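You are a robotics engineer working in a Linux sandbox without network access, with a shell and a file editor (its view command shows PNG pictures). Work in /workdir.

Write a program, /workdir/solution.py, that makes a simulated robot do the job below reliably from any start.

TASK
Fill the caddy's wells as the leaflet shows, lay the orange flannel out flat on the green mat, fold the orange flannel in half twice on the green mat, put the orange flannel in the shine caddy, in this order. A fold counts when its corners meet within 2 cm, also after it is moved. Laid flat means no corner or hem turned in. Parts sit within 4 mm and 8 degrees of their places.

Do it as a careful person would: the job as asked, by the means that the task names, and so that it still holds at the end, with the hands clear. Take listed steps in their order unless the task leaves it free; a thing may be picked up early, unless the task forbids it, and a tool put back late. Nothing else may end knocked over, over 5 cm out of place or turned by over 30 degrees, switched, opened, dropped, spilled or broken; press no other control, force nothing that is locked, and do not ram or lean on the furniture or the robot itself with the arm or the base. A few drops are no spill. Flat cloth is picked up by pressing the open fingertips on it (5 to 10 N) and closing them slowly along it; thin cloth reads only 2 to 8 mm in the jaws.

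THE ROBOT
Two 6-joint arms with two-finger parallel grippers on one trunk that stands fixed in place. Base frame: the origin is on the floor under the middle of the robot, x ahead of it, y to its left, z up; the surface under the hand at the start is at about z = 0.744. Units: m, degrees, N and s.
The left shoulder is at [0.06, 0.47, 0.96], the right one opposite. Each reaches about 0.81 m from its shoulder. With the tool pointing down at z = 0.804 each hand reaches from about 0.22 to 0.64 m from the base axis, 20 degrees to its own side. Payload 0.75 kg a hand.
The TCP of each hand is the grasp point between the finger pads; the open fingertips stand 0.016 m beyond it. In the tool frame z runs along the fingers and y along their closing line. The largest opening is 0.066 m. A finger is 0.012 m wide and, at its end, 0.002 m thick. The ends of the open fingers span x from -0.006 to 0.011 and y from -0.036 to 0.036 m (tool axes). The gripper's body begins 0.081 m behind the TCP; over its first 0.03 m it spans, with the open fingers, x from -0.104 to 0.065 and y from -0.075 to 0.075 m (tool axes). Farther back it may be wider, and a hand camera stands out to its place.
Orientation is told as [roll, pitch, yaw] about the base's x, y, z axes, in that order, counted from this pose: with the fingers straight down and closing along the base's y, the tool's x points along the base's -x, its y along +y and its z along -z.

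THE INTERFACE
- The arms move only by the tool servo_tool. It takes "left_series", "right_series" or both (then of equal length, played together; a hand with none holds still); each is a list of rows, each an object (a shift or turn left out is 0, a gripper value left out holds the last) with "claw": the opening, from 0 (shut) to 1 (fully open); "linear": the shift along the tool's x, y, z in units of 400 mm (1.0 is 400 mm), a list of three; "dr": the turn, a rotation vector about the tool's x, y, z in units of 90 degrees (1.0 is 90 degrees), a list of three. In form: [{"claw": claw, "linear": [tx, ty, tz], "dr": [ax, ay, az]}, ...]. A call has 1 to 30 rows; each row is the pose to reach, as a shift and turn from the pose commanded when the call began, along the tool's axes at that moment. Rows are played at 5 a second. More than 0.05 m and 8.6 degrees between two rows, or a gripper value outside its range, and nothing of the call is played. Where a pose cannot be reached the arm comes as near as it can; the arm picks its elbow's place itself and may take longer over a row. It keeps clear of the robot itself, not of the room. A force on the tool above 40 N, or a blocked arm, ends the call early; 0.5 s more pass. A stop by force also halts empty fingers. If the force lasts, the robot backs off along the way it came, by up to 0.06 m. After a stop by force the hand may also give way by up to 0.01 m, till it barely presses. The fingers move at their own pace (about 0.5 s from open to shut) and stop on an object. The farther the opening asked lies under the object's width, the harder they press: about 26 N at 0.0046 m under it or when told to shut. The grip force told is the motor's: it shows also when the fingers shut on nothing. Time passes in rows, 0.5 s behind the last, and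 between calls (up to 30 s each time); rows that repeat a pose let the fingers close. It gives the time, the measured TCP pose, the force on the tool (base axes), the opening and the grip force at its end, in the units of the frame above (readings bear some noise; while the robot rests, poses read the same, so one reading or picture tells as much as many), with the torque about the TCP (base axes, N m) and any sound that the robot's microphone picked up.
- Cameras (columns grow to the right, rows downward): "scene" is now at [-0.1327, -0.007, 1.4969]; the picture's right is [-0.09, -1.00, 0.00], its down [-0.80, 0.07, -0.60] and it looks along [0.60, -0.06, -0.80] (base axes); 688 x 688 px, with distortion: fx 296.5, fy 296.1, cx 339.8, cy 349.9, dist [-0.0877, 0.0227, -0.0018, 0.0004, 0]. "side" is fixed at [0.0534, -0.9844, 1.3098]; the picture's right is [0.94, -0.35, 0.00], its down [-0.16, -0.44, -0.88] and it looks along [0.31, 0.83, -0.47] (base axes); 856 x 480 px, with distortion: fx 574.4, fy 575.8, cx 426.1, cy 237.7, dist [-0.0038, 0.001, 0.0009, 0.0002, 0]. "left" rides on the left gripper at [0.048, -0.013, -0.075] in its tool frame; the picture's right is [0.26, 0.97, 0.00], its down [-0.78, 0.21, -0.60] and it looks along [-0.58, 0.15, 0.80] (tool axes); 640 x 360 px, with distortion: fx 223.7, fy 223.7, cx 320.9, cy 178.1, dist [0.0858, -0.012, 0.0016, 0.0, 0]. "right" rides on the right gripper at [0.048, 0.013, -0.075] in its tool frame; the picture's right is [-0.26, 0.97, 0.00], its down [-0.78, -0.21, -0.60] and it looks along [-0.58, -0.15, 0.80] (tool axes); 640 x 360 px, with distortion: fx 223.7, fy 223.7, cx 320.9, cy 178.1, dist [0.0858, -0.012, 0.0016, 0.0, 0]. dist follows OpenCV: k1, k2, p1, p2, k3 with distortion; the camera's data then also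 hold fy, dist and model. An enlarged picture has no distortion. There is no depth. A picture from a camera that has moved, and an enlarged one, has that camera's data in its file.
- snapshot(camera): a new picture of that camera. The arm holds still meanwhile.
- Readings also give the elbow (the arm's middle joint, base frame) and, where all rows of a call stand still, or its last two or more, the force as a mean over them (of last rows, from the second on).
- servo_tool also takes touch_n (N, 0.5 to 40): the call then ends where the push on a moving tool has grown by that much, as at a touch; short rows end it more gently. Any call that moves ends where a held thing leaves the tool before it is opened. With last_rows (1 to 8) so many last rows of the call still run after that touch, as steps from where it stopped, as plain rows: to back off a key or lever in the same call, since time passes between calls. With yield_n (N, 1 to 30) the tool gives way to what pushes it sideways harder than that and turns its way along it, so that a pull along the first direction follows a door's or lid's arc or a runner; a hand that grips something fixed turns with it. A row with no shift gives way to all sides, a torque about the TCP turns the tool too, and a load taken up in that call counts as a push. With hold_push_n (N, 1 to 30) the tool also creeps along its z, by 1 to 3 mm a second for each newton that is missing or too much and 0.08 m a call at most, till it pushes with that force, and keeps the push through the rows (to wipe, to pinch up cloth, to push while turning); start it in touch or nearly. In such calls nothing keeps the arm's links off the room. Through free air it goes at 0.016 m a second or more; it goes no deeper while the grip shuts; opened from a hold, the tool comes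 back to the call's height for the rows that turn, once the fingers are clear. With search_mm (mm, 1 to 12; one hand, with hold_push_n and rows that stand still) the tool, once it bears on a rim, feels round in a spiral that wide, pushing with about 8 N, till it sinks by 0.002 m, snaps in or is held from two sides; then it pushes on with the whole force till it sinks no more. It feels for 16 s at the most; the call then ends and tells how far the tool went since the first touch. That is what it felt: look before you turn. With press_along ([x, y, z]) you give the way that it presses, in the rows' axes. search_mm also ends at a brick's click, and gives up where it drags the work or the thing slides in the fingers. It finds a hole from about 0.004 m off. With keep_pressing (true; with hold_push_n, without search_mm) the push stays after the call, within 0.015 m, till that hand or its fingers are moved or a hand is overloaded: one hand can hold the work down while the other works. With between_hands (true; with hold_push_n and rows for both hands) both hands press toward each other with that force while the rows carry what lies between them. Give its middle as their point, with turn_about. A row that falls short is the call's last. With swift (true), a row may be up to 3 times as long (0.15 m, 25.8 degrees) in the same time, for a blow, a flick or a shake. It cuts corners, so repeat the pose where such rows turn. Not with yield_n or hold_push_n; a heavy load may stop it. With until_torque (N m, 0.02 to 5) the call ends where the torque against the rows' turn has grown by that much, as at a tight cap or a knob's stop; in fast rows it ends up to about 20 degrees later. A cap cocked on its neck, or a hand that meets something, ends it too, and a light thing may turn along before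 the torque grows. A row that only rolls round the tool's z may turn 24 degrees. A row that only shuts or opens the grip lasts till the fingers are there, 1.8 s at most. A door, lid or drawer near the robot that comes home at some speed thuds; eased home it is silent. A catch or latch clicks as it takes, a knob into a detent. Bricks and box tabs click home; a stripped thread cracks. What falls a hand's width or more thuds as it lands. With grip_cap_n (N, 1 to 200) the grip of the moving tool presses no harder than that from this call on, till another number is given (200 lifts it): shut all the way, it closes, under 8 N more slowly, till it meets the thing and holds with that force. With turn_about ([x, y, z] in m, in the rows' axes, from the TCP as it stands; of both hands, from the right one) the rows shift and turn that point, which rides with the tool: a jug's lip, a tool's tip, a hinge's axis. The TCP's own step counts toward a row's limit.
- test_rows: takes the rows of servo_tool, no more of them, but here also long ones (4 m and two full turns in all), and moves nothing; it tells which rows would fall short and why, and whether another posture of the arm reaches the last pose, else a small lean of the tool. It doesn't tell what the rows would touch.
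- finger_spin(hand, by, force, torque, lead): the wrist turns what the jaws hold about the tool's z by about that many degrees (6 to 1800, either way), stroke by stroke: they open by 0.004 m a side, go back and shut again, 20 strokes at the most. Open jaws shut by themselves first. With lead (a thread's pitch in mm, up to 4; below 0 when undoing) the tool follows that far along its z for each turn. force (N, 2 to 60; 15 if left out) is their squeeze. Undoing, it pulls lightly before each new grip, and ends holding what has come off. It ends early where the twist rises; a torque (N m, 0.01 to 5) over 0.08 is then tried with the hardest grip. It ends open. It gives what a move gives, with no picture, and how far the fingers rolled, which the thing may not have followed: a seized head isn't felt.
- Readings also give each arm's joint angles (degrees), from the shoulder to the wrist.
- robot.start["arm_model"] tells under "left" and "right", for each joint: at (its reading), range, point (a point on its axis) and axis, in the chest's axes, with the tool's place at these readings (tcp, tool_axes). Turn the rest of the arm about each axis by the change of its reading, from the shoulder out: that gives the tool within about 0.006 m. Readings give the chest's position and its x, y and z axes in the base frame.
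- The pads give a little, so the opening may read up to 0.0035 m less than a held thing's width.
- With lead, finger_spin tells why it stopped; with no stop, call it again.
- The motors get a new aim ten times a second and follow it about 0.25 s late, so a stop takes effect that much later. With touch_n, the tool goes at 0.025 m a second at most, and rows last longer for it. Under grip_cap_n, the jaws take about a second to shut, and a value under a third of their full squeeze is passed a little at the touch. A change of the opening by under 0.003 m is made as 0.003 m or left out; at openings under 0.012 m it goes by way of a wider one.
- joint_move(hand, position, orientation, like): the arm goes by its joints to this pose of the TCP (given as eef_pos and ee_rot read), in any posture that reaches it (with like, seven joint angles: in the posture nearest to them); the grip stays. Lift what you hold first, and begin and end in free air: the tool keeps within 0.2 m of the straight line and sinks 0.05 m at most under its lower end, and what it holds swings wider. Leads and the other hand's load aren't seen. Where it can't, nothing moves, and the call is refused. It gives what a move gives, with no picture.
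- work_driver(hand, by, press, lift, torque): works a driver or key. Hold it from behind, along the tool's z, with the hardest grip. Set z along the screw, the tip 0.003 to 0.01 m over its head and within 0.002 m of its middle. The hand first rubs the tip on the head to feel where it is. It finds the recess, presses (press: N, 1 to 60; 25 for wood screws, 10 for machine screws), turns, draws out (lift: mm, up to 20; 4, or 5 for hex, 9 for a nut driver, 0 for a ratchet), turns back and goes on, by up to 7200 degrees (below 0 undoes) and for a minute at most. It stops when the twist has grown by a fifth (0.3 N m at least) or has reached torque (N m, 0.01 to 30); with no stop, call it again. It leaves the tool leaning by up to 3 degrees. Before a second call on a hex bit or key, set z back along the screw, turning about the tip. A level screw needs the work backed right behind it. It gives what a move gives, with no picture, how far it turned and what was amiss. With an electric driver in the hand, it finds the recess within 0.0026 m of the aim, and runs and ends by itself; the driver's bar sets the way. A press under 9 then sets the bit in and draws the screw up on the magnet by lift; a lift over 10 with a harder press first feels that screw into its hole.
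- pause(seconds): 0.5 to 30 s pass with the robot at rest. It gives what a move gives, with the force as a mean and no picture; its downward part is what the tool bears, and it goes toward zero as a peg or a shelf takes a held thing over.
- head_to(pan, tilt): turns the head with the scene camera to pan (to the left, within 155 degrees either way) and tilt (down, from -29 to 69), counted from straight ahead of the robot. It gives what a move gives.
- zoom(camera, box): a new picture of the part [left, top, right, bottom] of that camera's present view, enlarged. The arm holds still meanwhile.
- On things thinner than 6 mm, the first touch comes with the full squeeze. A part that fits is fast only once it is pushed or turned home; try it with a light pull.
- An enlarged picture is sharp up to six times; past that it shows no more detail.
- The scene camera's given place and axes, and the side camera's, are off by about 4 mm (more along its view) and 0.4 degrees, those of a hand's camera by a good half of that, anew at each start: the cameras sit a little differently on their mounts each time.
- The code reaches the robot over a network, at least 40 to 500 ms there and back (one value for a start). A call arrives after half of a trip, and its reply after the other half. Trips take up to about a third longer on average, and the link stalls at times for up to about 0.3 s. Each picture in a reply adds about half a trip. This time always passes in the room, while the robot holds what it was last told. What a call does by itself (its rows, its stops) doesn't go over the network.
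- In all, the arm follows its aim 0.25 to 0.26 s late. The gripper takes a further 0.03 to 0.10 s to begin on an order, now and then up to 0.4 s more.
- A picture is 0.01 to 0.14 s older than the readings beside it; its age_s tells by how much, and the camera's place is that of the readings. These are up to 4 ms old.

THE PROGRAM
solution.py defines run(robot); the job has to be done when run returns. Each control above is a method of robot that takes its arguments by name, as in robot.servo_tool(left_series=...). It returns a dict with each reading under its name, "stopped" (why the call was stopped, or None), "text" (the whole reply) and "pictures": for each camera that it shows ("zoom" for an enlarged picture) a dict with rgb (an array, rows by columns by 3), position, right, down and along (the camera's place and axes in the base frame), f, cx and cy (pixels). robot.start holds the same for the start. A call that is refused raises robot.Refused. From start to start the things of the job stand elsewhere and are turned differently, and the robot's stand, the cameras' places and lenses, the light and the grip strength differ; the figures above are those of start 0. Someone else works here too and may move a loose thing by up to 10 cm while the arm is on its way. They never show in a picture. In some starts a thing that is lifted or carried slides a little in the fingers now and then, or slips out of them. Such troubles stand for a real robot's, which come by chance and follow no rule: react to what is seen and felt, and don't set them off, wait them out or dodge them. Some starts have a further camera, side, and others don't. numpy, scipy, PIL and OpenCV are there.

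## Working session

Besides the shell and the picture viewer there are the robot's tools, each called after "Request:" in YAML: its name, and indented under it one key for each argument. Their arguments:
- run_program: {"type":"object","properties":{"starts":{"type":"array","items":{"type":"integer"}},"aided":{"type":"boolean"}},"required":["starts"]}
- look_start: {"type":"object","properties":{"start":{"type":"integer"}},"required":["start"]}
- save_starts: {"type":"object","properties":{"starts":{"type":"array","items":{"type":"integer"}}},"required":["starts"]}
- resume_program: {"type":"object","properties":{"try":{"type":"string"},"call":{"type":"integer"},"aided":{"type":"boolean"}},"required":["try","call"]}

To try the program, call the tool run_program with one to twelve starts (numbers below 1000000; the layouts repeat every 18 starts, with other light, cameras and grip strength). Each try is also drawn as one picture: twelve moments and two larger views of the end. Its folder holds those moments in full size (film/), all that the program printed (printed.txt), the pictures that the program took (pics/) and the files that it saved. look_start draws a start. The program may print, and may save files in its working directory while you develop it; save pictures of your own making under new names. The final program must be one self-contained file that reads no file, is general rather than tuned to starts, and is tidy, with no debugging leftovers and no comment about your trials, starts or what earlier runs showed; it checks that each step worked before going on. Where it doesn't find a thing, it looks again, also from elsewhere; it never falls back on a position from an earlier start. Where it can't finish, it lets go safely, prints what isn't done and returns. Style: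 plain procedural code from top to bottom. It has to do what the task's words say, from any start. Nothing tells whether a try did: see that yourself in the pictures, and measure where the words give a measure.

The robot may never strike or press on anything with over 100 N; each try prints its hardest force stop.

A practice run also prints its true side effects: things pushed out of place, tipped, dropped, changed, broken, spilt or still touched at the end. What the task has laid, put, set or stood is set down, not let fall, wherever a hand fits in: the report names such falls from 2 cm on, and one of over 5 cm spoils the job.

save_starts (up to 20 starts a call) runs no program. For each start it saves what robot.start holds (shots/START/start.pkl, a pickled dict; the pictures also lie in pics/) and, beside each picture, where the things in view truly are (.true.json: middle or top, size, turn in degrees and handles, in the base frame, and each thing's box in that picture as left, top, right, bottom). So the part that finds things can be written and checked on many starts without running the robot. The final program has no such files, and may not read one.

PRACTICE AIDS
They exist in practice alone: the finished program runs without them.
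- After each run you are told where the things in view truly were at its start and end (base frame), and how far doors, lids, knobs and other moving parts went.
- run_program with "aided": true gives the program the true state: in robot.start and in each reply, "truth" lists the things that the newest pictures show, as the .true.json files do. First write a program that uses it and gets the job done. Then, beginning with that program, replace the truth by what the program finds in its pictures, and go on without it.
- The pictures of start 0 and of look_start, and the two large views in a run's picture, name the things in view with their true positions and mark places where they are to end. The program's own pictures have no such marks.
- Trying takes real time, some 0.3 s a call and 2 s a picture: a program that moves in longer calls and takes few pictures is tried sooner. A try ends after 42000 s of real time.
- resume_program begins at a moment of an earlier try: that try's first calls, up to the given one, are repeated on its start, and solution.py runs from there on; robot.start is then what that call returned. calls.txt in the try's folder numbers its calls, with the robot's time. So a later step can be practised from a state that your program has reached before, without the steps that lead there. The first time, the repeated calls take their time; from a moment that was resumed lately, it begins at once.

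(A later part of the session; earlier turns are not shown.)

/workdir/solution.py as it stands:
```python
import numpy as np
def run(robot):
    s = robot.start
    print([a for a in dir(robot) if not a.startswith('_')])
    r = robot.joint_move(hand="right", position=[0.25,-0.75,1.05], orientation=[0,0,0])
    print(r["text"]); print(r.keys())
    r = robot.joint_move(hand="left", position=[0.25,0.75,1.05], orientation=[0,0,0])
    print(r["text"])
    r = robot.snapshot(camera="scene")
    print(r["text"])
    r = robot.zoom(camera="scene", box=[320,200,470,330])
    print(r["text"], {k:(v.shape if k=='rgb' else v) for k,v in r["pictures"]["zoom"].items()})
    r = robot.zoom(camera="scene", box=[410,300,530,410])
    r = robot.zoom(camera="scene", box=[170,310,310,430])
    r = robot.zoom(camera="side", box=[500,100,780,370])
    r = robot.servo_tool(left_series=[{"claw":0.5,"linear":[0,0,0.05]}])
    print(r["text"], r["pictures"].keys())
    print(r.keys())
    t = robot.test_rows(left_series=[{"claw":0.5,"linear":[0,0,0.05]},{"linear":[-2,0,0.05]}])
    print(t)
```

View /workdir/runs/002_start0/film.png

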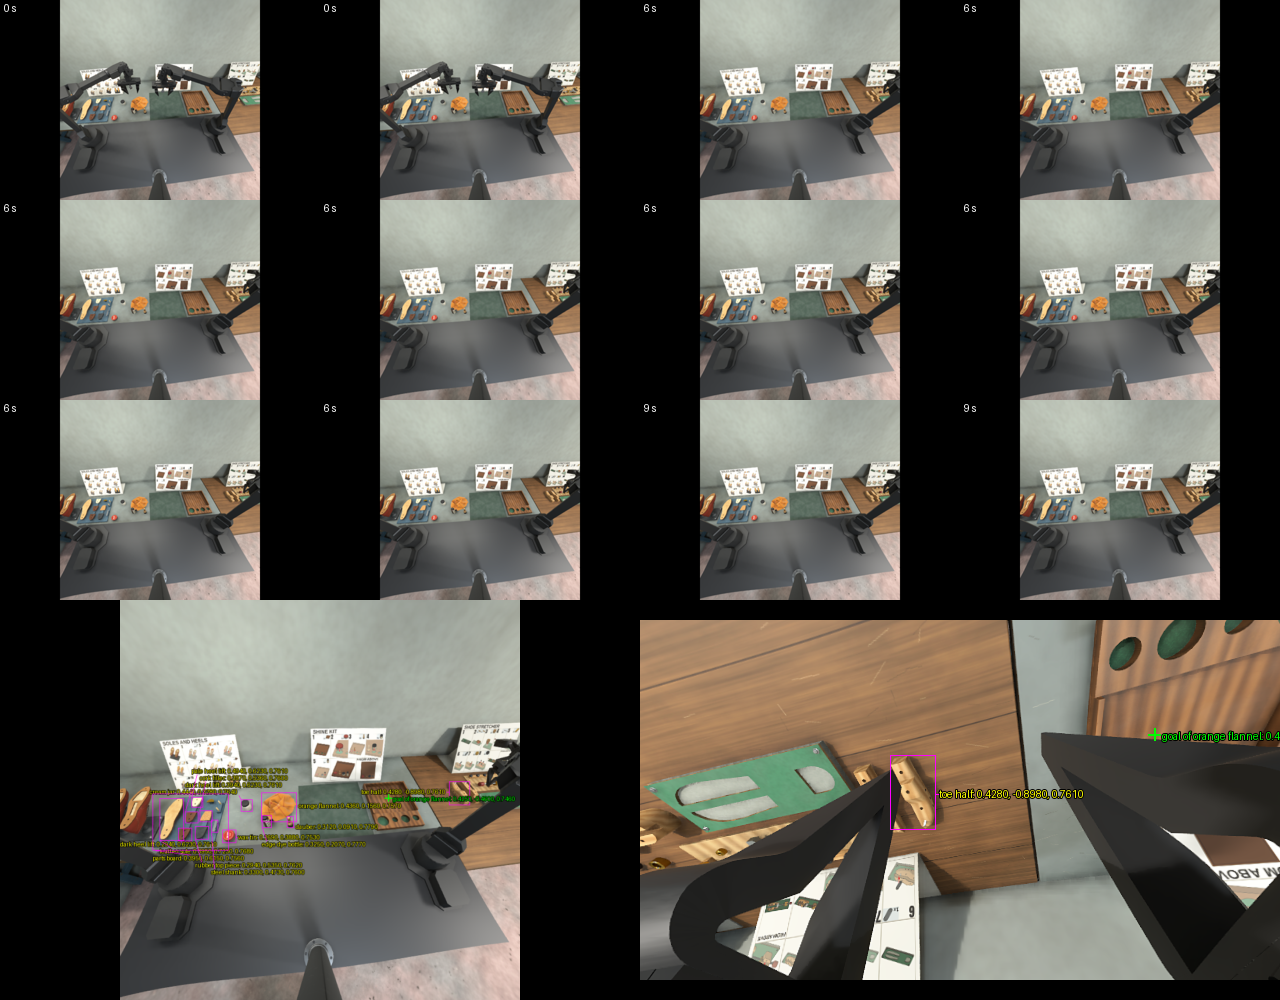

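View /workdir/runs/002_start0/pics/005_zoom.png

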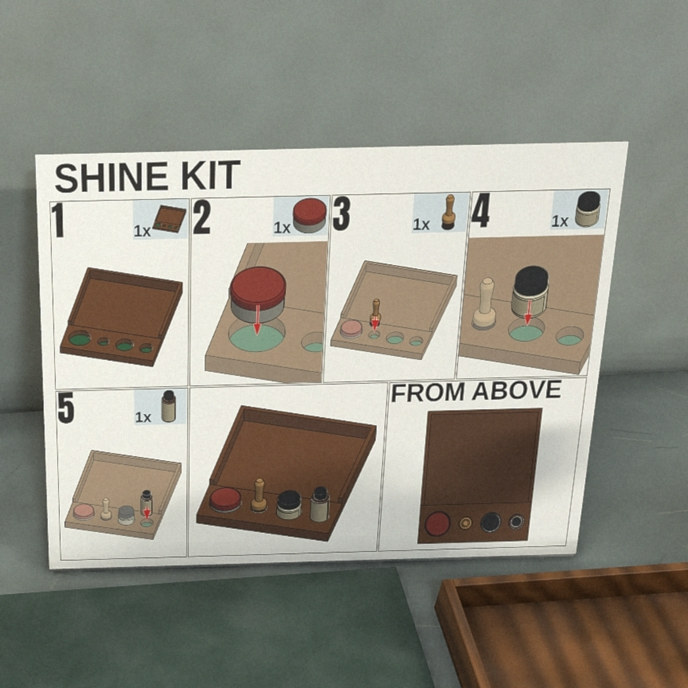

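View /workdir/runs/002_start0/pics/006_zoom.png

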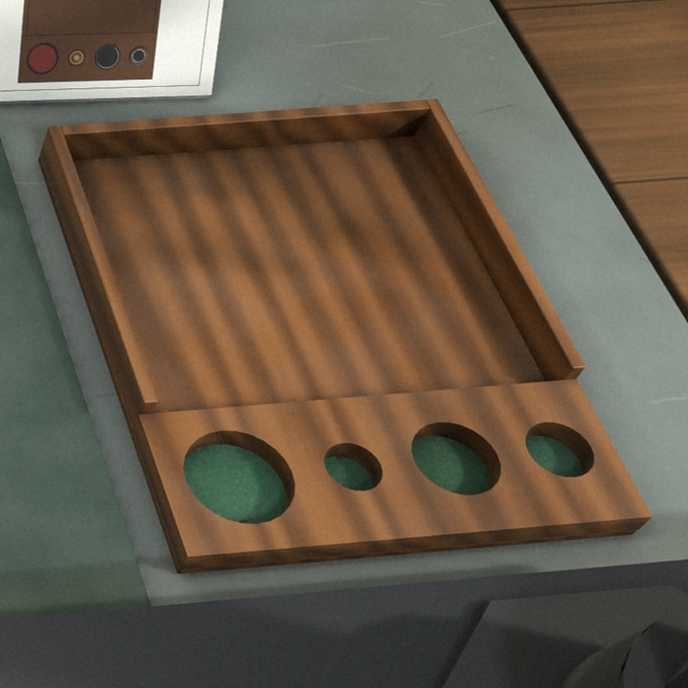

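View /workdir/runs/002_start0/pics/007_zoom.png

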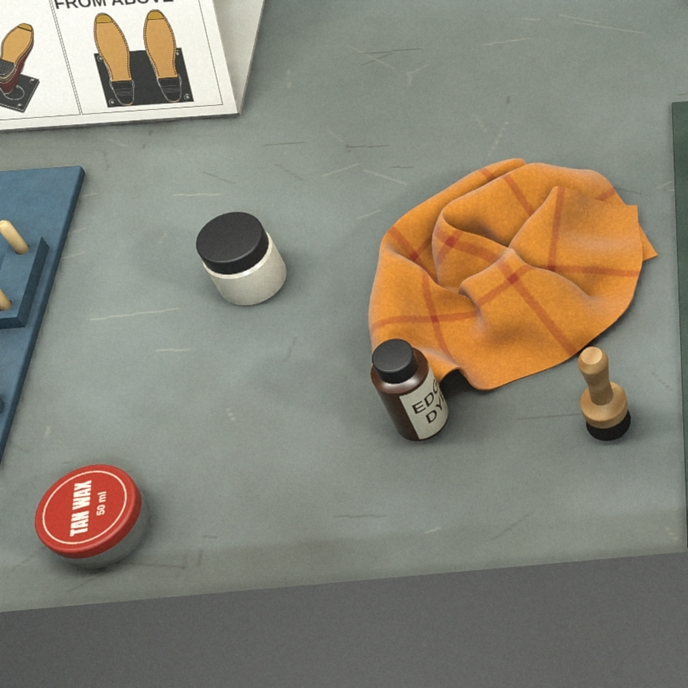

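View /workdir/runs/002_start0/pics/008_zoom.png

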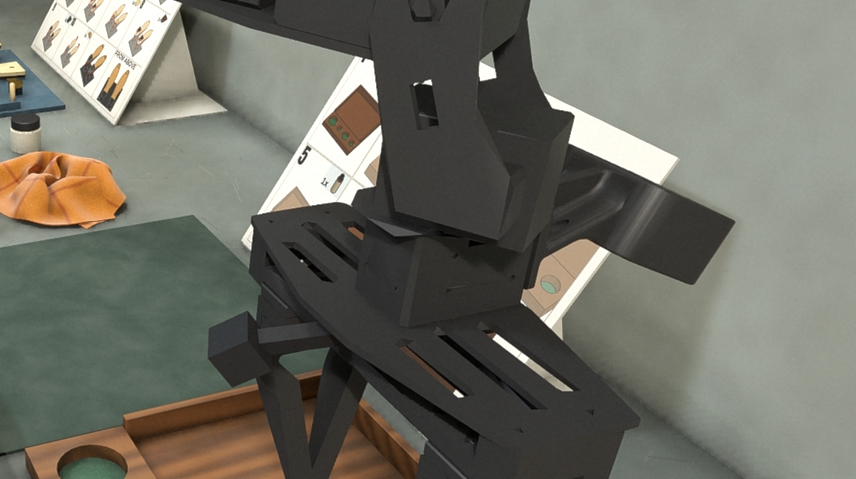

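```bash
mkdir -p /workdir/dev && cd /workdir
cat > dev/base0.py <<'EOF'
import math, pickle
import numpy as np
import cv2
from scipy.spatial.transform import Rotation as Rot

DOWN = np.diag([-1.0, 1.0, -1.0])
SHOULDER = {"left": np.array([0.06, 0.47, 0.96]), "right": np.array([0.06, -0.47, 0.96])}
S = {}
LOG = []

def rpy_to_axes(rpy):
    return Rot.from_euler("xyz", rpy, degrees=True).as_matrix() @ DOWN

def axes_to_rpy(R):
    return Rot.from_matrix(R @ DOWN).as_euler("xyz", degrees=True)

def call(name, **kw):
    r = getattr(S["robot"], name)(**kw)
    if "left_eef_pos" in r:
        S["r"] = r
    if r.get("truth"): S["truth"] = r["truth"]
    LOG.append((name, kw, {k: v for k, v in r.items() if k != "pictures"}, {h: (p.copy(), R.copy()) for h, (p, R) in S["cmd"].items()}))
    return r

def read(h):
    r = S["r"]
    return np.array(r[h + "_eef_pos"]), rpy_to_axes(r[h + "_ee_rot"])

def begin(robot):
    S["robot"] = robot; S["r"] = robot.start; S["truth"] = robot.start.get("truth")
    S["cmd"] = {h: read(h) for h in SHOULDER}
    S["model"] = robot.start.get("arm_model")

def save():
    pickle.dump((S["model"], LOG), open("log.pkl", "wb"))

def thing(name):
    return [t for t in S["truth"] if t["name"] == name][0]

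def orient(h, p, yaw, tilt):
    d = np.array(p[:2]) - SHOULDER[h][:2]; d /= np.linalg.norm(d)
    return Rot.from_rotvec(np.radians(tilt) * np.array([d[1], -d[0], 0])).as_matrix() @ rpy_to_axes([0, 0, yaw])

def radial(h, p):
    d = np.array(p[:2]) - SHOULDER[h][:2]
    return math.degrees(math.atan2(d[1], d[0]))

def jump(h, p, R):
    S["cmd"][h] = (np.array(p, float), R)
    return call("joint_move", hand=h, position=[float(v) for v in p], orientation=[float(v) for v in axes_to_rpy(R)])

def move(h, p, R=None, step=0.03, claw=None, hold=0, **kw):
    p0, R0 = S["cmd"][h]
    p = np.array(p, float); R = R0 if R is None else R
    rv = Rot.from_matrix(R0.T @ R).as_rotvec()
    n = max(1, math.ceil(np.linalg.norm(p - p0) / step), math.ceil(np.degrees(np.linalg.norm(rv)) / 7))
    if n + hold > 30:
        move(h, (p + p0) / 2, R0 @ Rot.from_rotvec(rv / 2).as_matrix(), step, claw, **kw)
        return move(h, p, R, step, claw, hold, **kw)
    rows = []
    for i in list(range(1, n + 1)) + [n] * hold:
        row = {"linear": list(R0.T @ (p - p0) * i / n / 0.4), "dr": list(rv * i / n / (np.pi / 2))}
        if claw is not None: row["claw"] = claw
        rows.append(row)
    S["cmd"][h] = (p, R)
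    return call("servo_tool", **{h + "_series": rows}, **kw)

def project(cam, P):
    q = (np.atleast_2d(P) - cam["position"]) @ np.array([cam["right"], cam["down"], cam["along"]]).T
    x, y = q[:, 0] / q[:, 2], q[:, 1] / q[:, 2]
    if "dist" in cam:
        k1, k2, p1, p2, k3 = cam["dist"]; r2 = x * x + y * y; s = 1 + r2 * (k1 + r2 * (k2 + r2 * k3))
        x, y = x * s + 2 * p1 * x * y + p2 * (r2 + 2 * x * x), y * s + p1 * (r2 + 2 * y * y) + 2 * p2 * x * y
    return np.stack([cam["f"] * x + cam["cx"], cam.get("fy", cam["f"]) * y + cam["cy"]], 1)

def zoom_at(c, half):
    cam = S["scene"]
    u = project(cam, np.array(c))[0]; d = np.linalg.norm(np.array(c) - cam["position"]); w = half / d * cam["f"] * 1.1
    return call("zoom", camera="scene", box=[float(max(0,u[0] - w)), float(max(0,u[1] - w)), float(min(688,u[0] + w)), float(min(688,u[1] + w))])["pictures"]["zoom"]

def show(h, tag=""):
    r = S["r"]; p, R = read(h); pc, Rc = S["cmd"][h]
    print(tag, "t=%.1f" % r["clock"], h, p, "err", np.round((p - pc) * 1000, 1), np.round(Rot.from_matrix(R @ Rc.T).as_rotvec(degrees=True), 1), "F", r[h + "_wrist_force"], "w", r[h + "_grip_width"], r[h + "_finger_force"], r["stopped"])
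EOF
cat > dev/e1.py <<'EOF'

def run(robot):
    begin(robot)
    S["scene"] = robot.start["pictures"]["scene"]
    mat = np.array(thing("green mat")["top"])
    jump("left", [0.25, 0.75, 1.05], DOWN)
    jump("right", [0.25, -0.75, 1.05], DOWN)
    zoom_at(mat + [0, -0.15, 0], 0.36)
    rng = np.random.default_rng(1)
    for h in ("right", "left"):
        k = 0
        while k < 14:
            p = mat + rng.uniform([-0.2, -0.38 if h == "right" else -0.1, 0.12], [0.05, 0.2, 0.25])
            tilt = rng.uniform(-10, 35)
            R = orient(h, p, radial(h, p) * rng.uniform(0, 1) + rng.uniform(-50, 50), tilt)
            w = p - 0.2 * R[:, 2]
            if np.linalg.norm(w - SHOULDER[h]) > 0.58 or np.linalg.norm((w - SHOULDER[h])[:2]) < 0.2: continue
            try:
                if k == 0: jump(h, p, R)
                else: move(h, p, R, step=0.04)
            except robot.Refused as e:
                print("refused", e); continue
            k += 1
            show(h)
            call("snapshot", camera=h)
        move(h, S["cmd"][h][0], claw=0, hold=3)
        call("snapshot", camera=h)
        zoom_at(S["cmd"][h][0], 0.12)
        jump(h, [0.25, 0.75 if h == "left" else -0.75, 1.05], DOWN)
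    save()
EOF
cat dev/base0.py dev/e1.py > solution.py
```

```text
(no output)
```

Request:
run_program:
  starts: [6,8,15]
  aided: true

```text
start 6: the program ran to its end; ended at 79 s after 67 calls; force stops 0; side effects: none; picture: runs/003_start6/film.png
truly, at the start (base frame, m): wax tin middle [0.394, 0.424, 0.753], turned 115.0 degrees; dauber middle [0.274, 0.415, 0.779], turned 19.0 degrees; cream jar middle [0.302, 0.221, 0.764], turned 175.0 degrees; edge dye bottle middle [0.315, 0.492, 0.777], turned -34.0 degrees; orange flannel middle [0.558, 0.342, 0.756], its own corners [[0.584, 0.334, 0.741], [0.557, 0.244, 0.741], [0.604, 0.265, 0.744], [0.483, 0.371, 0.741]], 31% lying open; green mat top [0.445, -0.035, 0.744], turned -90.0 degrees; caddy top [0.475, -0.36, 0.746], turned -90.0 degrees; heel dowel middle [0.473, 0.575, 0.769], turned 0.0 degrees; steel shank middle [0.38, 0.573, 0.76], turned 0.0 degrees; heel dowel middle [0.518, 0.575, 0.769], turned 0.0 degrees; cork filler middle [0.447, 0.636, 0.76], turned 0.0 degrees; rubber top piece middle [0.344, 0.635, 0.762], turned 0.0 degrees; toe plate middle [0.541, 0.635, 0.761], turned 0.0 degrees; shine caddy middle [0.435, -0.36, 0.756], turned -90.0 degrees; leaflet middle [0.743, -0.143, 0.873], turned -92.0 degrees
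truly, at the end (base frame, m): wax tin middle [0.394, 0.424, 0.753], turned 115.0 degrees; dauber middle [0.274, 0.415, 0.779], turned 19.0 degrees; cream jar middle [0.302, 0.221, 0.764], turned 175.0 degrees; edge dye bottle middle [0.315, 0.492, 0.777], turned -34.0 degrees; orange flannel middle [0.558, 0.342, 0.756], its own corners [[0.584, 0.334, 0.741], [0.557, 0.244, 0.741], [0.604, 0.265, 0.744], [0.483, 0.371, 0.741]], 31% lying open; green mat top [0.445, -0.035, 0.744], turned -90.0 degrees; caddy top [0.475, -0.36, 0.746], turned -90.0 degrees; dark heel lift middle [0.344, 0.723, 0.761], turned 0.0 degrees; rubber top piece middle [0.344, 0.635, 0.762], turned 0.0 degrees; dark heel lift middle [0.444, 0.723, 0.761], turned 0.0 degrees; leather sole middle [0.445, 0.823, 0.768], turned 0.0 degrees; parts board middle [0.445, 0.715, 0.756], turned -90.0 degrees; steel shank middle [0.38, 0.573, 0.76], turned 0.0 degrees; cork filler middle [0.447, 0.636, 0.76], turned 0.0 degrees; toe half middle [0.478, -0.798, 0.761], turned 0.0 degrees; toe half middle [0.477, -0.882, 0.761], turned 0.0 degrees
1.1 right [0.2799 0.0558 0.9398] err [ -2.1  -4.6 -13. ] [-1.7  0.6  0.2] F [-3.4, -10.0, -2.2] w 0.066 0.0 None
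 t=23.0 right [ 0.2967 -0.0437  0.9548] err [ -2.1   0.5 -13.9] [-1.9  0.8  0.8] F [4.0, 8.2, -0.3] w 0.066 0.2 None
 t=26.0 right [ 0.4641 -0.1699  0.931 ] err [-4.6 -0.1 -9.6] [-0.7  1.3 -0.5] F [-11.4, -7.8, -2.2] w 0.066 0.0 None
 t=29.4 right [ 0.4525 -0.3779  0.9604] err [ -0.3   0.7 -10.9] [-0.3  1.6  0.5] F [7.6, 1.0, -0.7] w 0.066 0.1 None
 t=30.7 right [ 0.418  -0.3127  0.9136] err [ 0.2 -1.3 -1.9] [-0.3  0.3 -0.4] F [1.0, 0.5, 2.4] w 0.066 0.1 None
 t=33.1 right [ 0.2674 -0.0546  0.9041] err [-4.1 -6.8 -9.4] [-1.7  0.8  0.2] F [-4.0, -8.2, -0.1] w 0.066 0.2 None
 t=35.4 right [ 0.4885 -0.2758  0.8878] err [-5.5 -1.9 -9.6] [-0.5  1.2 -0.4] F [-9.3, -3.6, -0.6] w 0.066 0.0 None
 t=37.2 right [ 0.4165 -0.3389  0.903 ] err [-3.   1.5 -9.9] [-0.4  1.6  0.6] F [7.6, 2.8, -0.6] w 0.066 0.0 None
 t=44.5 left [0.3888 0.1212 0.9497] err [-2.8  4.3 -8.7] [ 1.2  1.2 -0.2] F [-7.3, 8.8, -1.3] w 0.066 0.0 None
 t=46.9 left [0.4808 0.0986 0.9546] err [ -7.1   1.2 -12.2] [ 1.3  1.5 -0.8] F [-9.9, 7.8, -1.3] w 0.066 0.1 None
 t=49.6 left [0.4153 0.0218 0.8627] err [ -2.1   6.7 -11.3] [0.8 1.2 0.7] F [-9.2, 10.1, -0.2] w 0.066 0.1 None
 t=51.0 left [0.368  0.101  0.8878] err [ -3.5   0.5 -14.6] [1.5 1.4 0.1] F [5.8, -7.6, -2.3] w 0.066 0.1 None
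 t=54.1 left [ 0.4801 -0.0125  0.8881] err [ -6.1   2.  -14.3] [ 1.4  1.2 -0.6] F [-9.9, 10.0, 0.3] w 0.066 0.0 None
 t=55.9 left [ 0.2911 -0.0151  0.876 ] err [ -0.9   2.2 -18.1] [ 2.1  0.7 -0.3] F [6.3, -9.7, -2.9] w 0.066 0.1 None
 t=57.5 left [0.3977 0.0766 0.9213] err [ -3.6   3.5 -10.5] [0.9 0.8 0.1] F [-8.3, 10.2, -2.1] w 0.066 0.1 None
 t=60.6 left [0.2963 0.1634 0.9529] err [ 1.   1.9 -9.7] [1.3 0.9 1. ] F [5.9, -6.5, 0.6] w 0.066 0.0 None
 t=62.3 left [0.3372 0.0244 0.8557] err [ -3.2   8.3 -10.5] [1.6 0.9 0.7] F [-4.6, 8.1, 0.2] w 0.066 0.1 None
 t=65.1 left [0.4261 0.0011 0.8788] err [ -6.    3.3 -12.4] [ 1.3  1.2 -0.4] F [-6.9, 8.8, 1.5] w 0.066 0.1 None
 t=66.6 left [0.3364 0.0973 0.8524] err [  0.7   4.1 -15. ] [1.1 0.9 0.4] F [6.4, -7.4, -3.1] w 0.066 0.0 None
 t=68.6 left [0.4547 0.086  0.9317] err [ -5.6   1.3 -10.5] [1.  0.9 0.3] F [-10.7, 11.3, -1.6] w 0.066 0.1 None
 t=70.7 left [0.2647 0.1553 0.926 ] err [ 0.9  1.4 -8.2] [ 1.2  0.8 -0.1] F [4.4, -5.6, -0.4] w 0.066 0.1 None
 t=73.1 left [ 0.2537 -0.0733  0.9399] err [  0.2   5.7 -11.8] [ 1.4  0.3 -0.5] F [-3.6, 12.8, -2.1] w 0.066 0.0 None

start 8: the program ran to its end; ended at 87 s after 67 calls; force stops 0; side effects: none; picture: runs/003_start8/film.png
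truly, at the start (base frame, m): wax tin middle [0.316, 0.468, 0.753], turned -174.0 degrees; dauber middle [0.309, 0.185, 0.779], turned -164.0 degrees; cream jar middle [0.394, 0.194, 0.764], turned 44.0 degrees; edge dye bottle middle [0.406, 0.272, 0.777], turned 138.0 degrees; orange flannel middle [0.556, 0.33, 0.755], its own corners [[0.589, 0.316, 0.741], [0.557, 0.23, 0.743], [0.543, 0.22, 0.741], [0.475, 0.381, 0.741]], 39% lying open; green mat top [0.445, -0.035, 0.744], turned -90.0 degrees; caddy top [0.475, -0.36, 0.746], turned -90.0 degrees; heel dowel middle [0.473, 0.575, 0.769], turned 0.0 degrees; steel shank middle [0.38, 0.573, 0.76], turned 0.0 degrees; heel dowel middle [0.518, 0.575, 0.769], turned 0.0 degrees; cork filler middle [0.447, 0.636, 0.76], turned 0.0 degrees; rubber top piece middle [0.344, 0.635, 0.762], turned 0.0 degrees; toe plate middle [0.541, 0.635, 0.761], turned 0.0 degrees
truly, at the end (base frame, m): wax tin middle [0.316, 0.468, 0.753], turned -174.0 degrees; dauber middle [0.309, 0.185, 0.779], turned -164.0 degrees; cream jar middle [0.394, 0.194, 0.764], turned 44.0 degrees; edge dye bottle middle [0.406, 0.272, 0.777], turned 138.0 degrees; orange flannel middle [0.556, 0.33, 0.755], its own corners [[0.589, 0.316, 0.741], [0.557, 0.23, 0.743], [0.543, 0.22, 0.741], [0.475, 0.381, 0.741]], 39% lying open; green mat top [0.445, -0.035, 0.744], turned -90.0 degrees; caddy top [0.475, -0.36, 0.746], turned -90.0 degrees; dark heel lift middle [0.344, 0.723, 0.761], turned 0.0 degrees; rubber top piece middle [0.344, 0.635, 0.762], turned 0.0 degrees; dark heel lift middle [0.444, 0.723, 0.761], turned 0.0 degrees; leather sole middle [0.445, 0.823, 0.768], turned 0.0 degrees; parts board middle [0.445, 0.715,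 0.756], turned -90.0 degrees; steel shank middle [0.38, 0.573, 0.76], turned 0.0 degrees; cork filler middle [0.447, 0.636, 0.76], turned 0.0 degrees; toe half middle [0.478, -0.798, 0.761], turned 0.0 degrees; toe half middle [0.477, -0.882, 0.761], turned 0.0 degrees
2] err [ -3.6  -7.4 -10.6] [-1.5  0.9  0.1] F [-3.8, -11.4, -1.0] w 0.0659 0.1 None
 t=25.5 right [ 0.2961 -0.0444  0.9551] err [ -2.7  -0.2 -13.6] [-1.5  1.   0.4] F [5.0, 8.4, -0.3] w 0.0659 0.0 None
 t=28.7 right [ 0.4642 -0.1692  0.9311] err [-4.5  0.6 -9.5] [-0.6  1.1 -0.4] F [-13.1, -7.7, -2.4] w 0.0659 0.0 None
 t=32.1 right [ 0.4514 -0.3767  0.9602] err [ -1.4   1.9 -11.1] [-0.1  1.6  0.5] F [10.8, 2.4, 0.7] w 0.0659 0.0 None
 t=33.7 right [ 0.4183 -0.3141  0.9126] err [ 0.5 -2.7 -2.9] [-0.2  0.1 -0.4] F [1.1, 0.9, 3.7] w 0.0659 0.0 None
 t=36.3 right [ 0.2682 -0.0554  0.9032] err [ -3.3  -7.6 -10.3] [-1.3  0.9 -0. ] F [-3.5, -7.7, 0.2] w 0.0659 0.1 None
 t=39.0 right [ 0.4897 -0.2761  0.8899] err [-4.3 -2.2 -7.5] [-0.4  1.  -0.3] F [-11.5, -4.4, -0.1] w 0.0659 0.2 None
 t=41.0 right [ 0.4166 -0.3407  0.9046] err [-2.9 -0.3 -8.3] [-0.4  1.6  0.6] F [7.9, 2.7, -1.3] w 0.0659 0.0 None
 t=49.1 left [0.3886 0.1214 0.9488] err [-3.   4.5 -9.6] [ 1.2  1.3 -0. ] F [-8.4, 7.7, -1.8] w 0.0659 0.0 None
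 t=51.7 left [0.4816 0.0985 0.9547] err [ -6.3   1.1 -12.1] [ 1.5  1.4 -0.7] F [-9.9, 7.6, -2.0] w 0.0659 0.0 None
 t=54.7 left [0.4138 0.0216 0.8612] err [ -3.6   6.5 -12.8] [1.1 1.2 0.7] F [-9.5, 12.3, -0.3] w 0.0659 0.1 None
 t=56.3 left [0.3697 0.1011 0.887 ] err [ -1.8   0.6 -15.4] [1.8 1.3 0.3] F [5.8, -7.2, -1.2] w 0.0659 0.0 None
 t=59.9 left [ 0.4817 -0.0114  0.888 ] err [ -4.5   3.1 -14.4] [ 1.3  1.2 -0.5] F [-12.0, 13.3, -1.2] w 0.0659 0.1 None
 t=61.9 left [ 0.2908 -0.0158  0.8775] err [ -1.2   1.5 -16.6] [ 2.   0.8 -0.2] F [5.1, -10.2, -1.9] w 0.0659 0.0 None
 t=63.8 left [0.397  0.0752 0.9215] err [ -4.3   2.1 -10.3] [1.1 1.  0.1] F [-9.6, 11.1, -2.6] w 0.0659 0.1 None
 t=67.0 left [0.2965 0.1625 0.952 ] err [  1.2   1.  -10.6] [1.1 0.9 0.6] F [5.8, -6.9, 1.0] w 0.0659 0.0 None
 t=69.0 left [0.3372 0.0259 0.8564] err [-3.2  9.8 -9.8] [1.6 0.9 0.6] F [-5.0, 9.3, 0.4] w 0.0659 0.0 None
 t=71.8 left [0.4254 0.0017 0.8766] err [ -6.7   3.9 -14.6] [ 1.6  1.4 -0.6] F [-7.6, 9.7, 1.0] w 0.0659 0.2 None
 t=73.6 left [0.3346 0.0942 0.8516] err [ -1.1   1.  -15.8] [ 1.4  0.7 -0.1] F [5.9, -8.9, -2.6] w 0.0659 0.1 None
 t=75.8 left [0.4575 0.0873 0.9305] err [ -2.8   2.6 -11.7] [0.9 1.1 0.3] F [-12.1, 11.3, -2.3] w 0.0659 0.1 None
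 t=78.2 left [0.2647 0.1538 0.9249] err [ 0.9 -0.1 -9.3] [ 1.2  0.8 -0.3] F [5.3, -6.3, 0.3] w 0.0659 0.0 None
 t=80.8 left [ 0.2532 -0.0729  0.9393] err [ -0.3   6.1 -12.4] [ 1.8  0.3 -0.2] F [-4.3, 14.1, -3.1] w 0.0659 0.0 None

start 15: the program ran to its end; ended at 78 s after 67 calls; force stops 0; side effects: none; picture: runs/003_start15/film.png
truly, at the start (base frame, m): wax tin middle [0.305, 0.451, 0.753], turned -14.0 degrees; dauber middle [0.274, 0.308, 0.779], turned -147.0 degrees; cream jar middle [0.338, 0.293, 0.764], turned 168.0 degrees; edge dye bottle middle [0.393, 0.421, 0.777], turned -177.0 degrees; orange flannel middle [0.549, 0.348, 0.758], its own corners [[0.582, 0.312, 0.741], [0.537, 0.237, 0.741], [0.568, 0.292, 0.757], [0.469, 0.43, 0.741]], 30% lying open; green mat top [0.445, 0.015, 0.744], turned -90.0 degrees; caddy top [0.475, -0.31, 0.746], turned -90.0 degrees; heel dowel middle [0.473, 0.625, 0.769], turned 0.0 degrees; steel shank middle [0.38, 0.623, 0.76], turned 0.0 degrees; heel dowel middle [0.518, 0.625, 0.769], turned 0.0 degrees; shine caddy middle [0.435, -0.31, 0.756], turned -90.0 degrees
truly, at the end (base frame, m): wax tin middle [0.305, 0.451, 0.753], turned -14.0 degrees; dauber middle [0.274, 0.308, 0.779], turned -147.0 degrees; cream jar middle [0.338, 0.293, 0.764], turned 168.0 degrees; edge dye bottle middle [0.393, 0.421, 0.777], turned -177.0 degrees; orange flannel middle [0.549, 0.348, 0.758], its own corners [[0.582, 0.312, 0.741], [0.537, 0.237, 0.741], [0.568, 0.292, 0.757], [0.469, 0.43, 0.741]], 30% lying open; green mat top [0.445, 0.015, 0.744], turned -90.0 degrees; caddy top [0.475, -0.31, 0.746], turned -90.0 degrees; dark heel lift middle [0.344, 0.773, 0.761],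 turned 0.0 degrees; rubber top piece middle [0.344, 0.685, 0.762], turned 0.0 degrees; steel shank middle [0.38, 0.623, 0.76], turned 0.0 degrees; dark heel lift middle [0.444, 0.773, 0.761], turned 0.0 degrees; cork filler middle [0.447, 0.686, 0.76], turned 0.0 degrees; parts board middle [0.445, 0.765, 0.756], turned -90.0 degrees; leather sole middle [0.445, 0.873, 0.768], turned 0.0 degrees; toe half middle [0.478, -0.748, 0.761], turned 0.0 degrees; toe half middle [0.477, -0.832, 0.761], turned 0.0 degrees
2965 0.0071 0.9511] err [ -2.3   1.3 -17.6] [-2.2  0.8  0.8] F [4.8, 10.8, 0.0] w 0.0659 0.1 None
 t=23.6 right [ 0.4484 -0.33    0.9641] err [-4.4 -1.4 -7.2] [-0.3  1.3  0.2] F [-9.6, -1.4, -2.4] w 0.0659 0.1 None
 t=25.0 right [ 0.4156 -0.2633  0.9115] err [-2.2 -1.9 -4. ] [-0.5  0.7 -0.2] F [-1.5, -0.3, 1.4] w 0.0659 0.1 None
 t=27.3 right [ 0.2706 -0.0043  0.9026] err [ -0.9  -6.5 -10.9] [-1.9  0.8 -0.1] F [-2.8, -9.6, 0.2] w 0.0659 0.1 None
 t=29.7 right [ 0.4898 -0.2275  0.8881] err [-4.2 -3.6 -9.3] [-0.5  1.1 -0.3] F [-12.3, -6.1, -1.7] w 0.0659 0.0 None
 t=31.3 right [ 0.4188 -0.2901  0.9023] err [ -0.7   0.3 -10.6] [-0.9  1.4  0.5] F [7.5, 4.0, -1.1] w 0.0659 0.1 None
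 t=32.8 right [ 0.2721 -0.2474  0.8966] err [-0.3 -0.3 -4.3] [-0.9  0.6 -0.2] F [4.8, 5.5, -1.2] w 0.0659 0.0 None
 t=35.2 right [ 0.4133 -0.082   0.8653] err [-4.1 -7.2 -8.7] [-1.1  1.   0.1] F [-6.8, -9.4, -0.7] w 0.0659 0.0 None
 t=43.0 left [0.3727 0.1535 0.8994] err [ 1.2  3.  -3. ] [ 0.5  0.5 -0.1] F [1.0, -0.2, 2.5] w 0.0659 0.1 None
 t=46.1 left [0.4838 0.0414 0.8895] err [ -2.4   5.9 -12.9] [1.2 1.1 0. ] F [-8.6, 10.0, -0.5] w 0.0659 0.0 None
 t=47.9 left [0.2924 0.0334 0.8782] err [  0.4   0.7 -15.9] [ 1.7  0.7 -0.3] F [5.6, -8.4, -2.7] w 0.0659 0.1 None
 t=49.5 left [0.3969 0.127  0.9235] err [-4.4  3.9 -8.3] [0.8 1.2 0.2] F [-8.8, 7.1, -1.6] w 0.0659 0.0 None
 t=52.3 left [0.2967 0.2146 0.9527] err [ 1.4  3.1 -9.9] [1.2 1.1 0.7] F [6.3, -5.8, 0.8] w 0.0659 0.0 None
 t=54.1 left [0.3389 0.0748 0.8551] err [ -1.5   8.7 -11.1] [1.2 0.7 0.7] F [-4.9, 8.8, 0.0] w 0.0659 0.0 None
 t=56.7 left [0.4249 0.0522 0.8789] err [ -7.2   4.4 -12.3] [ 1.5  1.2 -0.7] F [-6.2, 7.2, 1.0] w 0.0659 0.0 None
 t=58.2 left [0.3366 0.1453 0.8524] err [  0.9   2.1 -15. ] [1.  0.8 0.1] F [6.9, -6.4, -2.7] w 0.0659 0.1 None
 t=60.0 left [ 0.2748 -0.0117  0.9235] err [ -2.1   6.5 -13.6] [1.4 0.7 0.4] F [-6.0, 11.2, -1.6] w 0.0659 0.1 None
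 t=61.9 left [0.457  0.137  0.9295] err [ -3.3   2.3 -12.7] [1.  1.2 0.4] F [-11.2, 8.6, -2.3] w 0.0659 0.0 None
 t=64.1 left [0.2644 0.2047 0.9267] err [ 0.6  0.8 -7.5] [ 1.   0.9 -0.3] F [5.6, -5.5, 0.0] w 0.0659 0.0 None
 t=66.7 left [ 0.2562 -0.024   0.9412] err [  2.7   5.  -10.5] [1.7 0.5 0.1] F [-3.6, 11.5, -1.3] w 0.0659 0.0 None
 t=70.0 left [0.2793 0.0697 0.8693] err [ -4.3   1.6 -13.4] [ 1.6  1.  -0.1] F [3.5, -9.1, -2.0] w 0.0659 0.1 None
 t=72.8 left [ 0.2573 -0.0248  0.8781] err [  0.8   7.7 -10.8] [ 1.5  0.3 -0.2] F [-2.7, 11.5, 1.1] w 0.0659 0.1 None
```

```bash
cd /workdir; ls runs; ls runs/*start6 ; cat runs/*start6/printed.txt
```

```text
002_start0
003_start15
003_start6
003_start8
calls.txt
film
film.png
log.pkl
pics
printed.txt
solution.py
 t=7.9 right [ 0.449  -0.1801  0.9273] err [-2.9 -2.4 -8.1] [-0.8  1.   0.3] F [-8.9, -6.9, -1.9] w 0.066 0.0 None
 t=10.1 right [0.324  0.0365 0.892 ] err [ -3.4  -5.8 -11.4] [-1.4  1.2  0.5] F [-5.7, -11.9, -0.4] w 0.066 0.0 None
 t=12.9 right [ 0.2944 -0.2618  0.9548] err [-1.5  1.1 -6.7] [-0.9  0.9 -0.4] F [4.5, 6.4, -0.3] w 0.066 0.0 None
 t=14.4 right [ 0.3709 -0.3477  0.9392] err [-3.1  0.1 -5.9] [-0.7  1.3  0.1] F [6.3, 4.4, 0.3] w 0.066 0.1 None
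 t=16.6 right [ 0.2522 -0.1144  0.9172] err [-2.7 -6.  -6.5] [-0.9  0.4  0.4] F [-4.0, -7.2, -0.5] w 0.066 0.0 None
 t=18.5 right [ 0.3918 -0.2646  0.9632] err [ -1.4  -0.5 -10. ] [-1.1  1.4  0.2] F [5.8, 4.7, 0.9] w 0.066 0.1 None
 t=21.1 right [0.2799 0.0558 0.9398] err [ -2.1  -4.6 -13. ] [-1.7  0.6  0.2] F [-3.4, -10.0, -2.2] w 0.066 0.0 None
 t=23.0 right [ 0.2967 -0.0437  0.9548] err [ -2.1   0.5 -13.9] [-1.9  0.8  0.8] F [4.0, 8.2, -0.3] w 0.066 0.2 None
 t=26.0 right [ 0.4641 -0.1699  0.931 ] err [-4.6 -0.1 -9.6] [-0.7  1.3 -0.5] F [-11.4, -7.8, -2.2] w 0.066 0.0 None
 t=29.4 right [ 0.4525 -0.3779  0.9604] err [ -0.3   0.7 -10.9] [-0.3  1.6  0.5] F [7.6, 1.0, -0.7] w 0.066 0.1 None
 t=30.7 right [ 0.418  -0.3127  0.9136] err [ 0.2 -1.3 -1.9] [-0.3  0.3 -0.4] F [1.0, 0.5, 2.4] w 0.066 0.1 None
 t=33.1 right [ 0.2674 -0.0546  0.9041] err [-4.1 -6.8 -9.4] [-1.7  0.8  0.2] F [-4.0, -8.2, -0.1] w 0.066 0.2 None
 t=35.4 right [ 0.4885 -0.2758  0.8878] err [-5.5 -1.9 -9.6] [-0.5  1.2 -0.4] F [-9.3, -3.6, -0.6] w 0.066 0.0 None
 t=37.2 right [ 0.4165 -0.3389  0.903 ] err [-3.   1.5 -9.9] [-0.4  1.6  0.6] F [7.6, 2.8, -0.6] w 0.066 0.0 None
 t=44.5 left [0.3888 0.1212 0.9497] err [-2.8  4.3 -8.7] [ 1.2  1.2 -0.2] F [-7.3, 8.8, -1.3] w 0.066 0.0 None
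 t=46.9 left [0.4808 0.0986 0.9546] err [ -7.1   1.2 -12.2] [ 1.3  1.5 -0.8] F [-9.9, 7.8, -1.3] w 0.066 0.1 None
 t=49.6 left [0.4153 0.0218 0.8627] err [ -2.1   6.7 -11.3] [0.8 1.2 0.7] F [-9.2, 10.1, -0.2] w 0.066 0.1 None
 t=51.0 left [0.368  0.101  0.8878] err [ -3.5   0.5 -14.6] [1.5 1.4 0.1] F [5.8, -7.6, -2.3] w 0.066 0.1 None
 t=54.1 left [ 0.4801 -0.0125  0.8881] err [ -6.1   2.  -14.3] [ 1.4  1.2 -0.6] F [-9.9, 10.0, 0.3] w 0.066 0.0 None
 t=55.9 left [ 0.2911 -0.0151  0.876 ] err [ -0.9   2.2 -18.1] [ 2.1  0.7 -0.3] F [6.3, -9.7, -2.9] w 0.066 0.1 None
 t=57.5 left [0.3977 0.0766 0.9213] err [ -3.6   3.5 -10.5] [0.9 0.8 0.1] F [-8.3, 10.2, -2.1] w 0.066 0.1 None
 t=60.6 left [0.2963 0.1634 0.9529] err [ 1.   1.9 -9.7] [1.3 0.9 1. ] F [5.9, -6.5, 0.6] w 0.066 0.0 None
 t=62.3 left [0.3372 0.0244 0.8557] err [ -3.2   8.3 -10.5] [1.6 0.9 0.7] F [-4.6, 8.1, 0.2] w 0.066 0.1 None
 t=65.1 left [0.4261 0.0011 0.8788] err [ -6.    3.3 -12.4] [ 1.3  1.2 -0.4] F [-6.9, 8.8, 1.5] w 0.066 0.1 None
 t=66.6 left [0.3364 0.0973 0.8524] err [  0.7   4.1 -15. ] [1.1 0.9 0.4] F [6.4, -7.4, -3.1] w 0.066 0.0 None
 t=68.6 left [0.4547 0.086  0.9317] err [ -5.6   1.3 -10.5] [1.  0.9 0.3] F [-10.7, 11.3, -1.6] w 0.066 0.1 None
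 t=70.7 left [0.2647 0.1553 0.926 ] err [ 0.9  1.4 -8.2] [ 1.2  0.8 -0.1] F [4.4, -5.6, -0.4] w 0.066 0.1 None
 t=73.1 left [ 0.2537 -0.0733  0.9399] err [  0.2   5.7 -11.8] [ 1.4  0.3 -0.5] F [-3.6, 12.8, -2.1] w 0.066 0.0 None
```

```bash
cd /workdir; cat > dev/mont.py <<'EOF'
import sys, glob
from PIL import Image, ImageDraw
# mont.py out cols width files...
out, cols, w = sys.argv[1], int(sys.argv[2]), int(sys.argv[3])
fs = sys.argv[4:]
ims = []
for f in fs:
    im = Image.open(f).convert('RGB'); im = im.resize((w, int(im.height * w / im.width)), Image.LANCZOS)
    d = ImageDraw.Draw(im); t = f.split('/')[1].split('_start')[-1] + ':' + f.split('/')[-1][:-4] if f.startswith('runs') else f.split('/')[-1][:-4]
    d.rectangle((0, 0, 6 * len(t) + 4, 12), fill=(0, 0, 0)); d.text((2, 0), t, fill=(255, 255, 0)); ims.append(im)
rows = [ims[i:i + cols] for i in range(0, len(ims), cols)]
W = Image.new('RGB', (w * cols, sum(max(i.height for i in r) for r in rows)))
y = 0
for r in rows:
    for j, im in enumerate(r): W.paste(im, (j * w, y))
    y += max(i.height for i in r)
W.save(out)
EOF
ls runs/003_start6/pics/*.png | tr '\n' ' ' | sed 's/runs\/003_start6\/pics\///g'; python3 dev/mont.py pics/a.png 3 520 $(ls runs/003_start6/pics/*_right.png | sed -n '2,4p;14,16p') $(ls runs/003_start6/pics/*zoom.png)
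```

```text
000_left.png 000_right.png 000_scene.png 000_side.png 004_zoom.png 006_right.png 008_right.png 011_right.png 013_right.png 016_right.png 018_right.png 020_right.png 023_right.png 025_right.png 028_right.png 030_right.png 032_right.png 035_right.png 037_right.png 039_right.png 040_zoom.png 044_left.png 047_left.png 049_left.png 051_left.png 054_left.png 056_left.png 058_left.png 061_left.png 063_left.png 065_left.png 068_left.png 070_left.png 072_left.png 075_left.png 077_left.png 078_zoom.png 
```

View /workdir/pics/a.png

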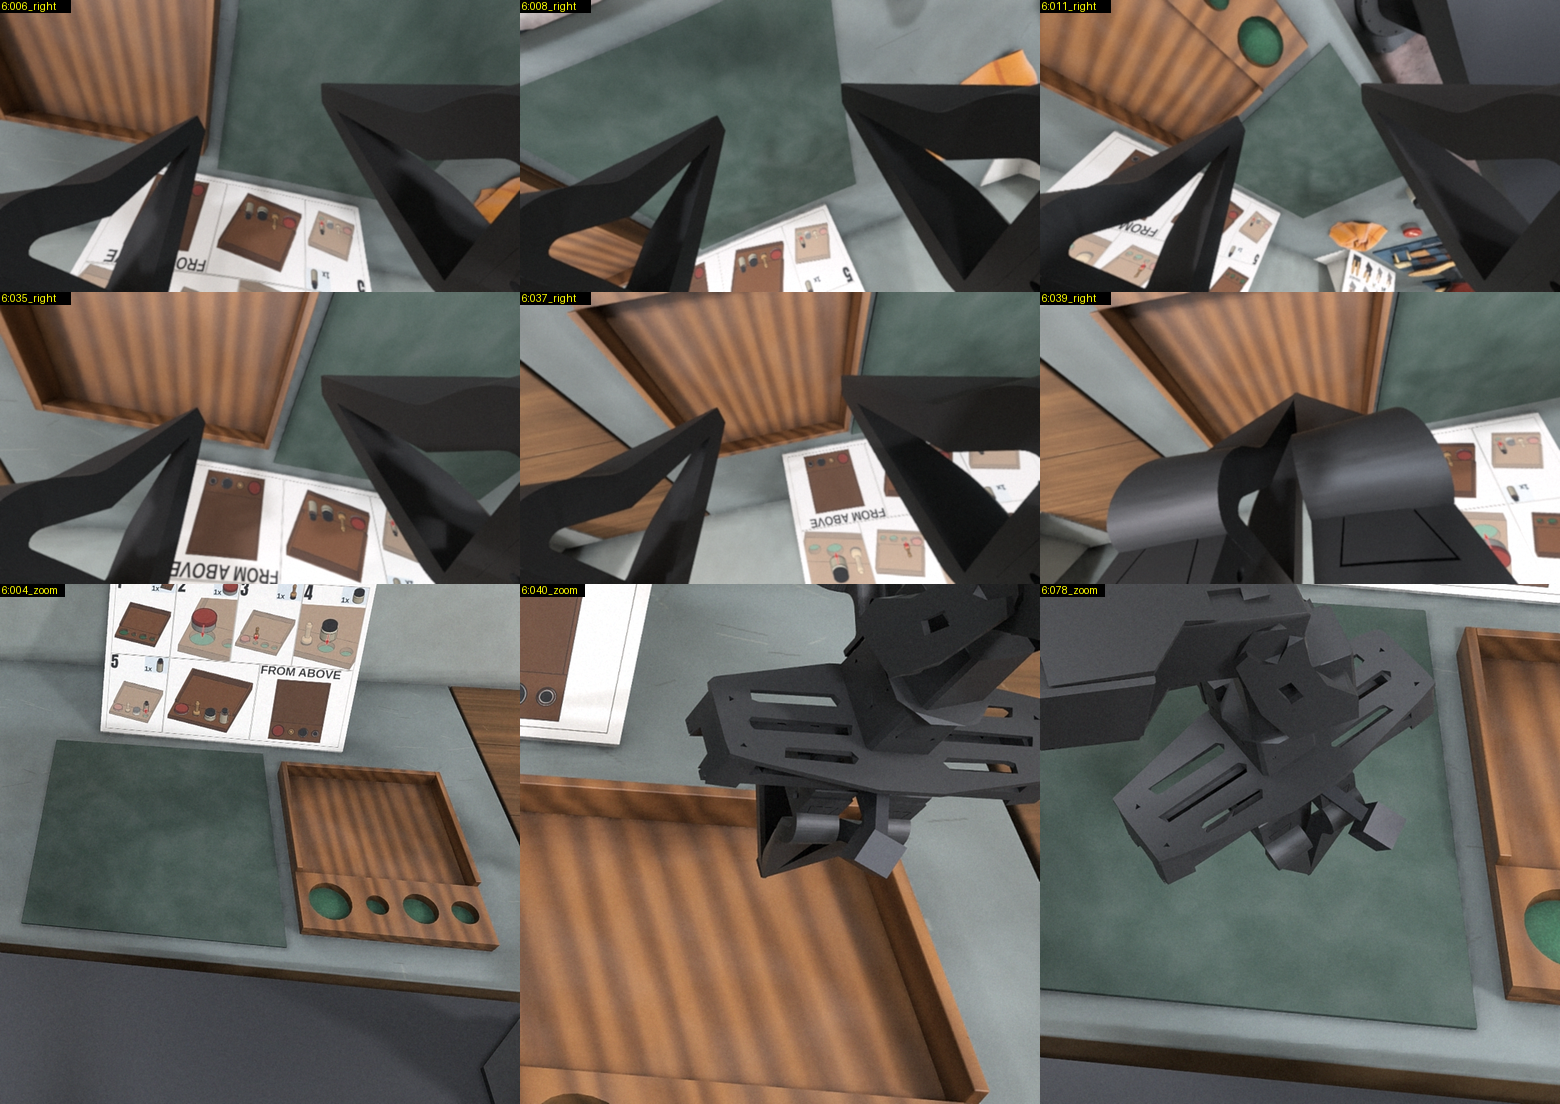

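```bash
cd /workdir; python3 - <<'EOF'
s=open('dev/base0.py').read()
s=s.replace('def show(h, tag=""):','''def log(*a):
    with open("log.txt", "a") as f: print(len(LOG), *a, file=f)

def cloth(tag=""):
    t = thing("orange flannel"); c = np.array(t["own_corners"])
    log(tag, "cloth", t["centre"], t["own_corners"], "open", t["lies_open"], "sides", np.round(np.linalg.norm(c - np.roll(c, 1, 0), axis=1), 3))
    return c

def show(h, tag=""):''').replace('print(tag, "t=','log(tag, "t=')
open('dev/base0.py','w').write(s)
EOF
cat > dev/e2.py <<'EOF'

def run(robot):
    begin(robot)
    S["scene"] = robot.start["pictures"]["scene"]
    mat = np.array(thing("green mat")["top"])
    c = np.array(thing("orange flannel")["centre"])
    jump("right", [0.25, -0.75, 1.05], DOWN)
    h = "left"
    R = orient(h, c, radial(h, c), 5)
    jump(h, [c[0], c[1], 0.9], R)
    move(h, [c[0], c[1], 0.81]); show(h)
    call("snapshot", camera=h)
    move(h, [c[0], c[1], 0.745], step=0.005, touch_n=6); show(h, "touch")
    call("snapshot", camera=h)
    zoom_at(c, 0.15); cloth()
    p, _ = read(h)
    S["cmd"][h] = (p, R)
    rows = [{"claw": float(v)} for v in np.linspace(0.9, 0, 10)] + [{"claw": 0}] * 2
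    call("servo_tool", left_series=rows, hold_push_n=6); show(h, "closed")
    call("snapshot", camera=h)
    move(h, p + [0, 0, 0.1], step=0.02); show(h)
    zoom_at(c + [0,0,0.05], 0.18); cloth()
    move(h, p + [-0.05, 0, 0.3], step=0.03); show(h)
    zoom_at(c + [-0.05,0,0.2], 0.22); cloth()
    q = np.array([mat[0] - 0.03, mat[1] + 0.05, 1.05])
    move(h, q, orient(h, q, radial(h, q), 10)); show(h)
    zoom_at(q - [0, 0, 0.12], 0.22); cloth()
    call("pause", seconds=2)
    zoom_at(q - [0, 0, 0.12], 0.22); cloth()
    q[2] = 0.79
    move(h, q, step=0.02); show(h)
    move(h, q, claw=1, hold=3)
    move(h, q + [0, 0, 0.15])
    jump("left", [0.25, 0.75, 1.05], DOWN)
    zoom_at(mat, 0.2); cloth()
    save()
EOF
cat dev/base0.py dev/e2.py > solution.py
```

```text
(no output)
```

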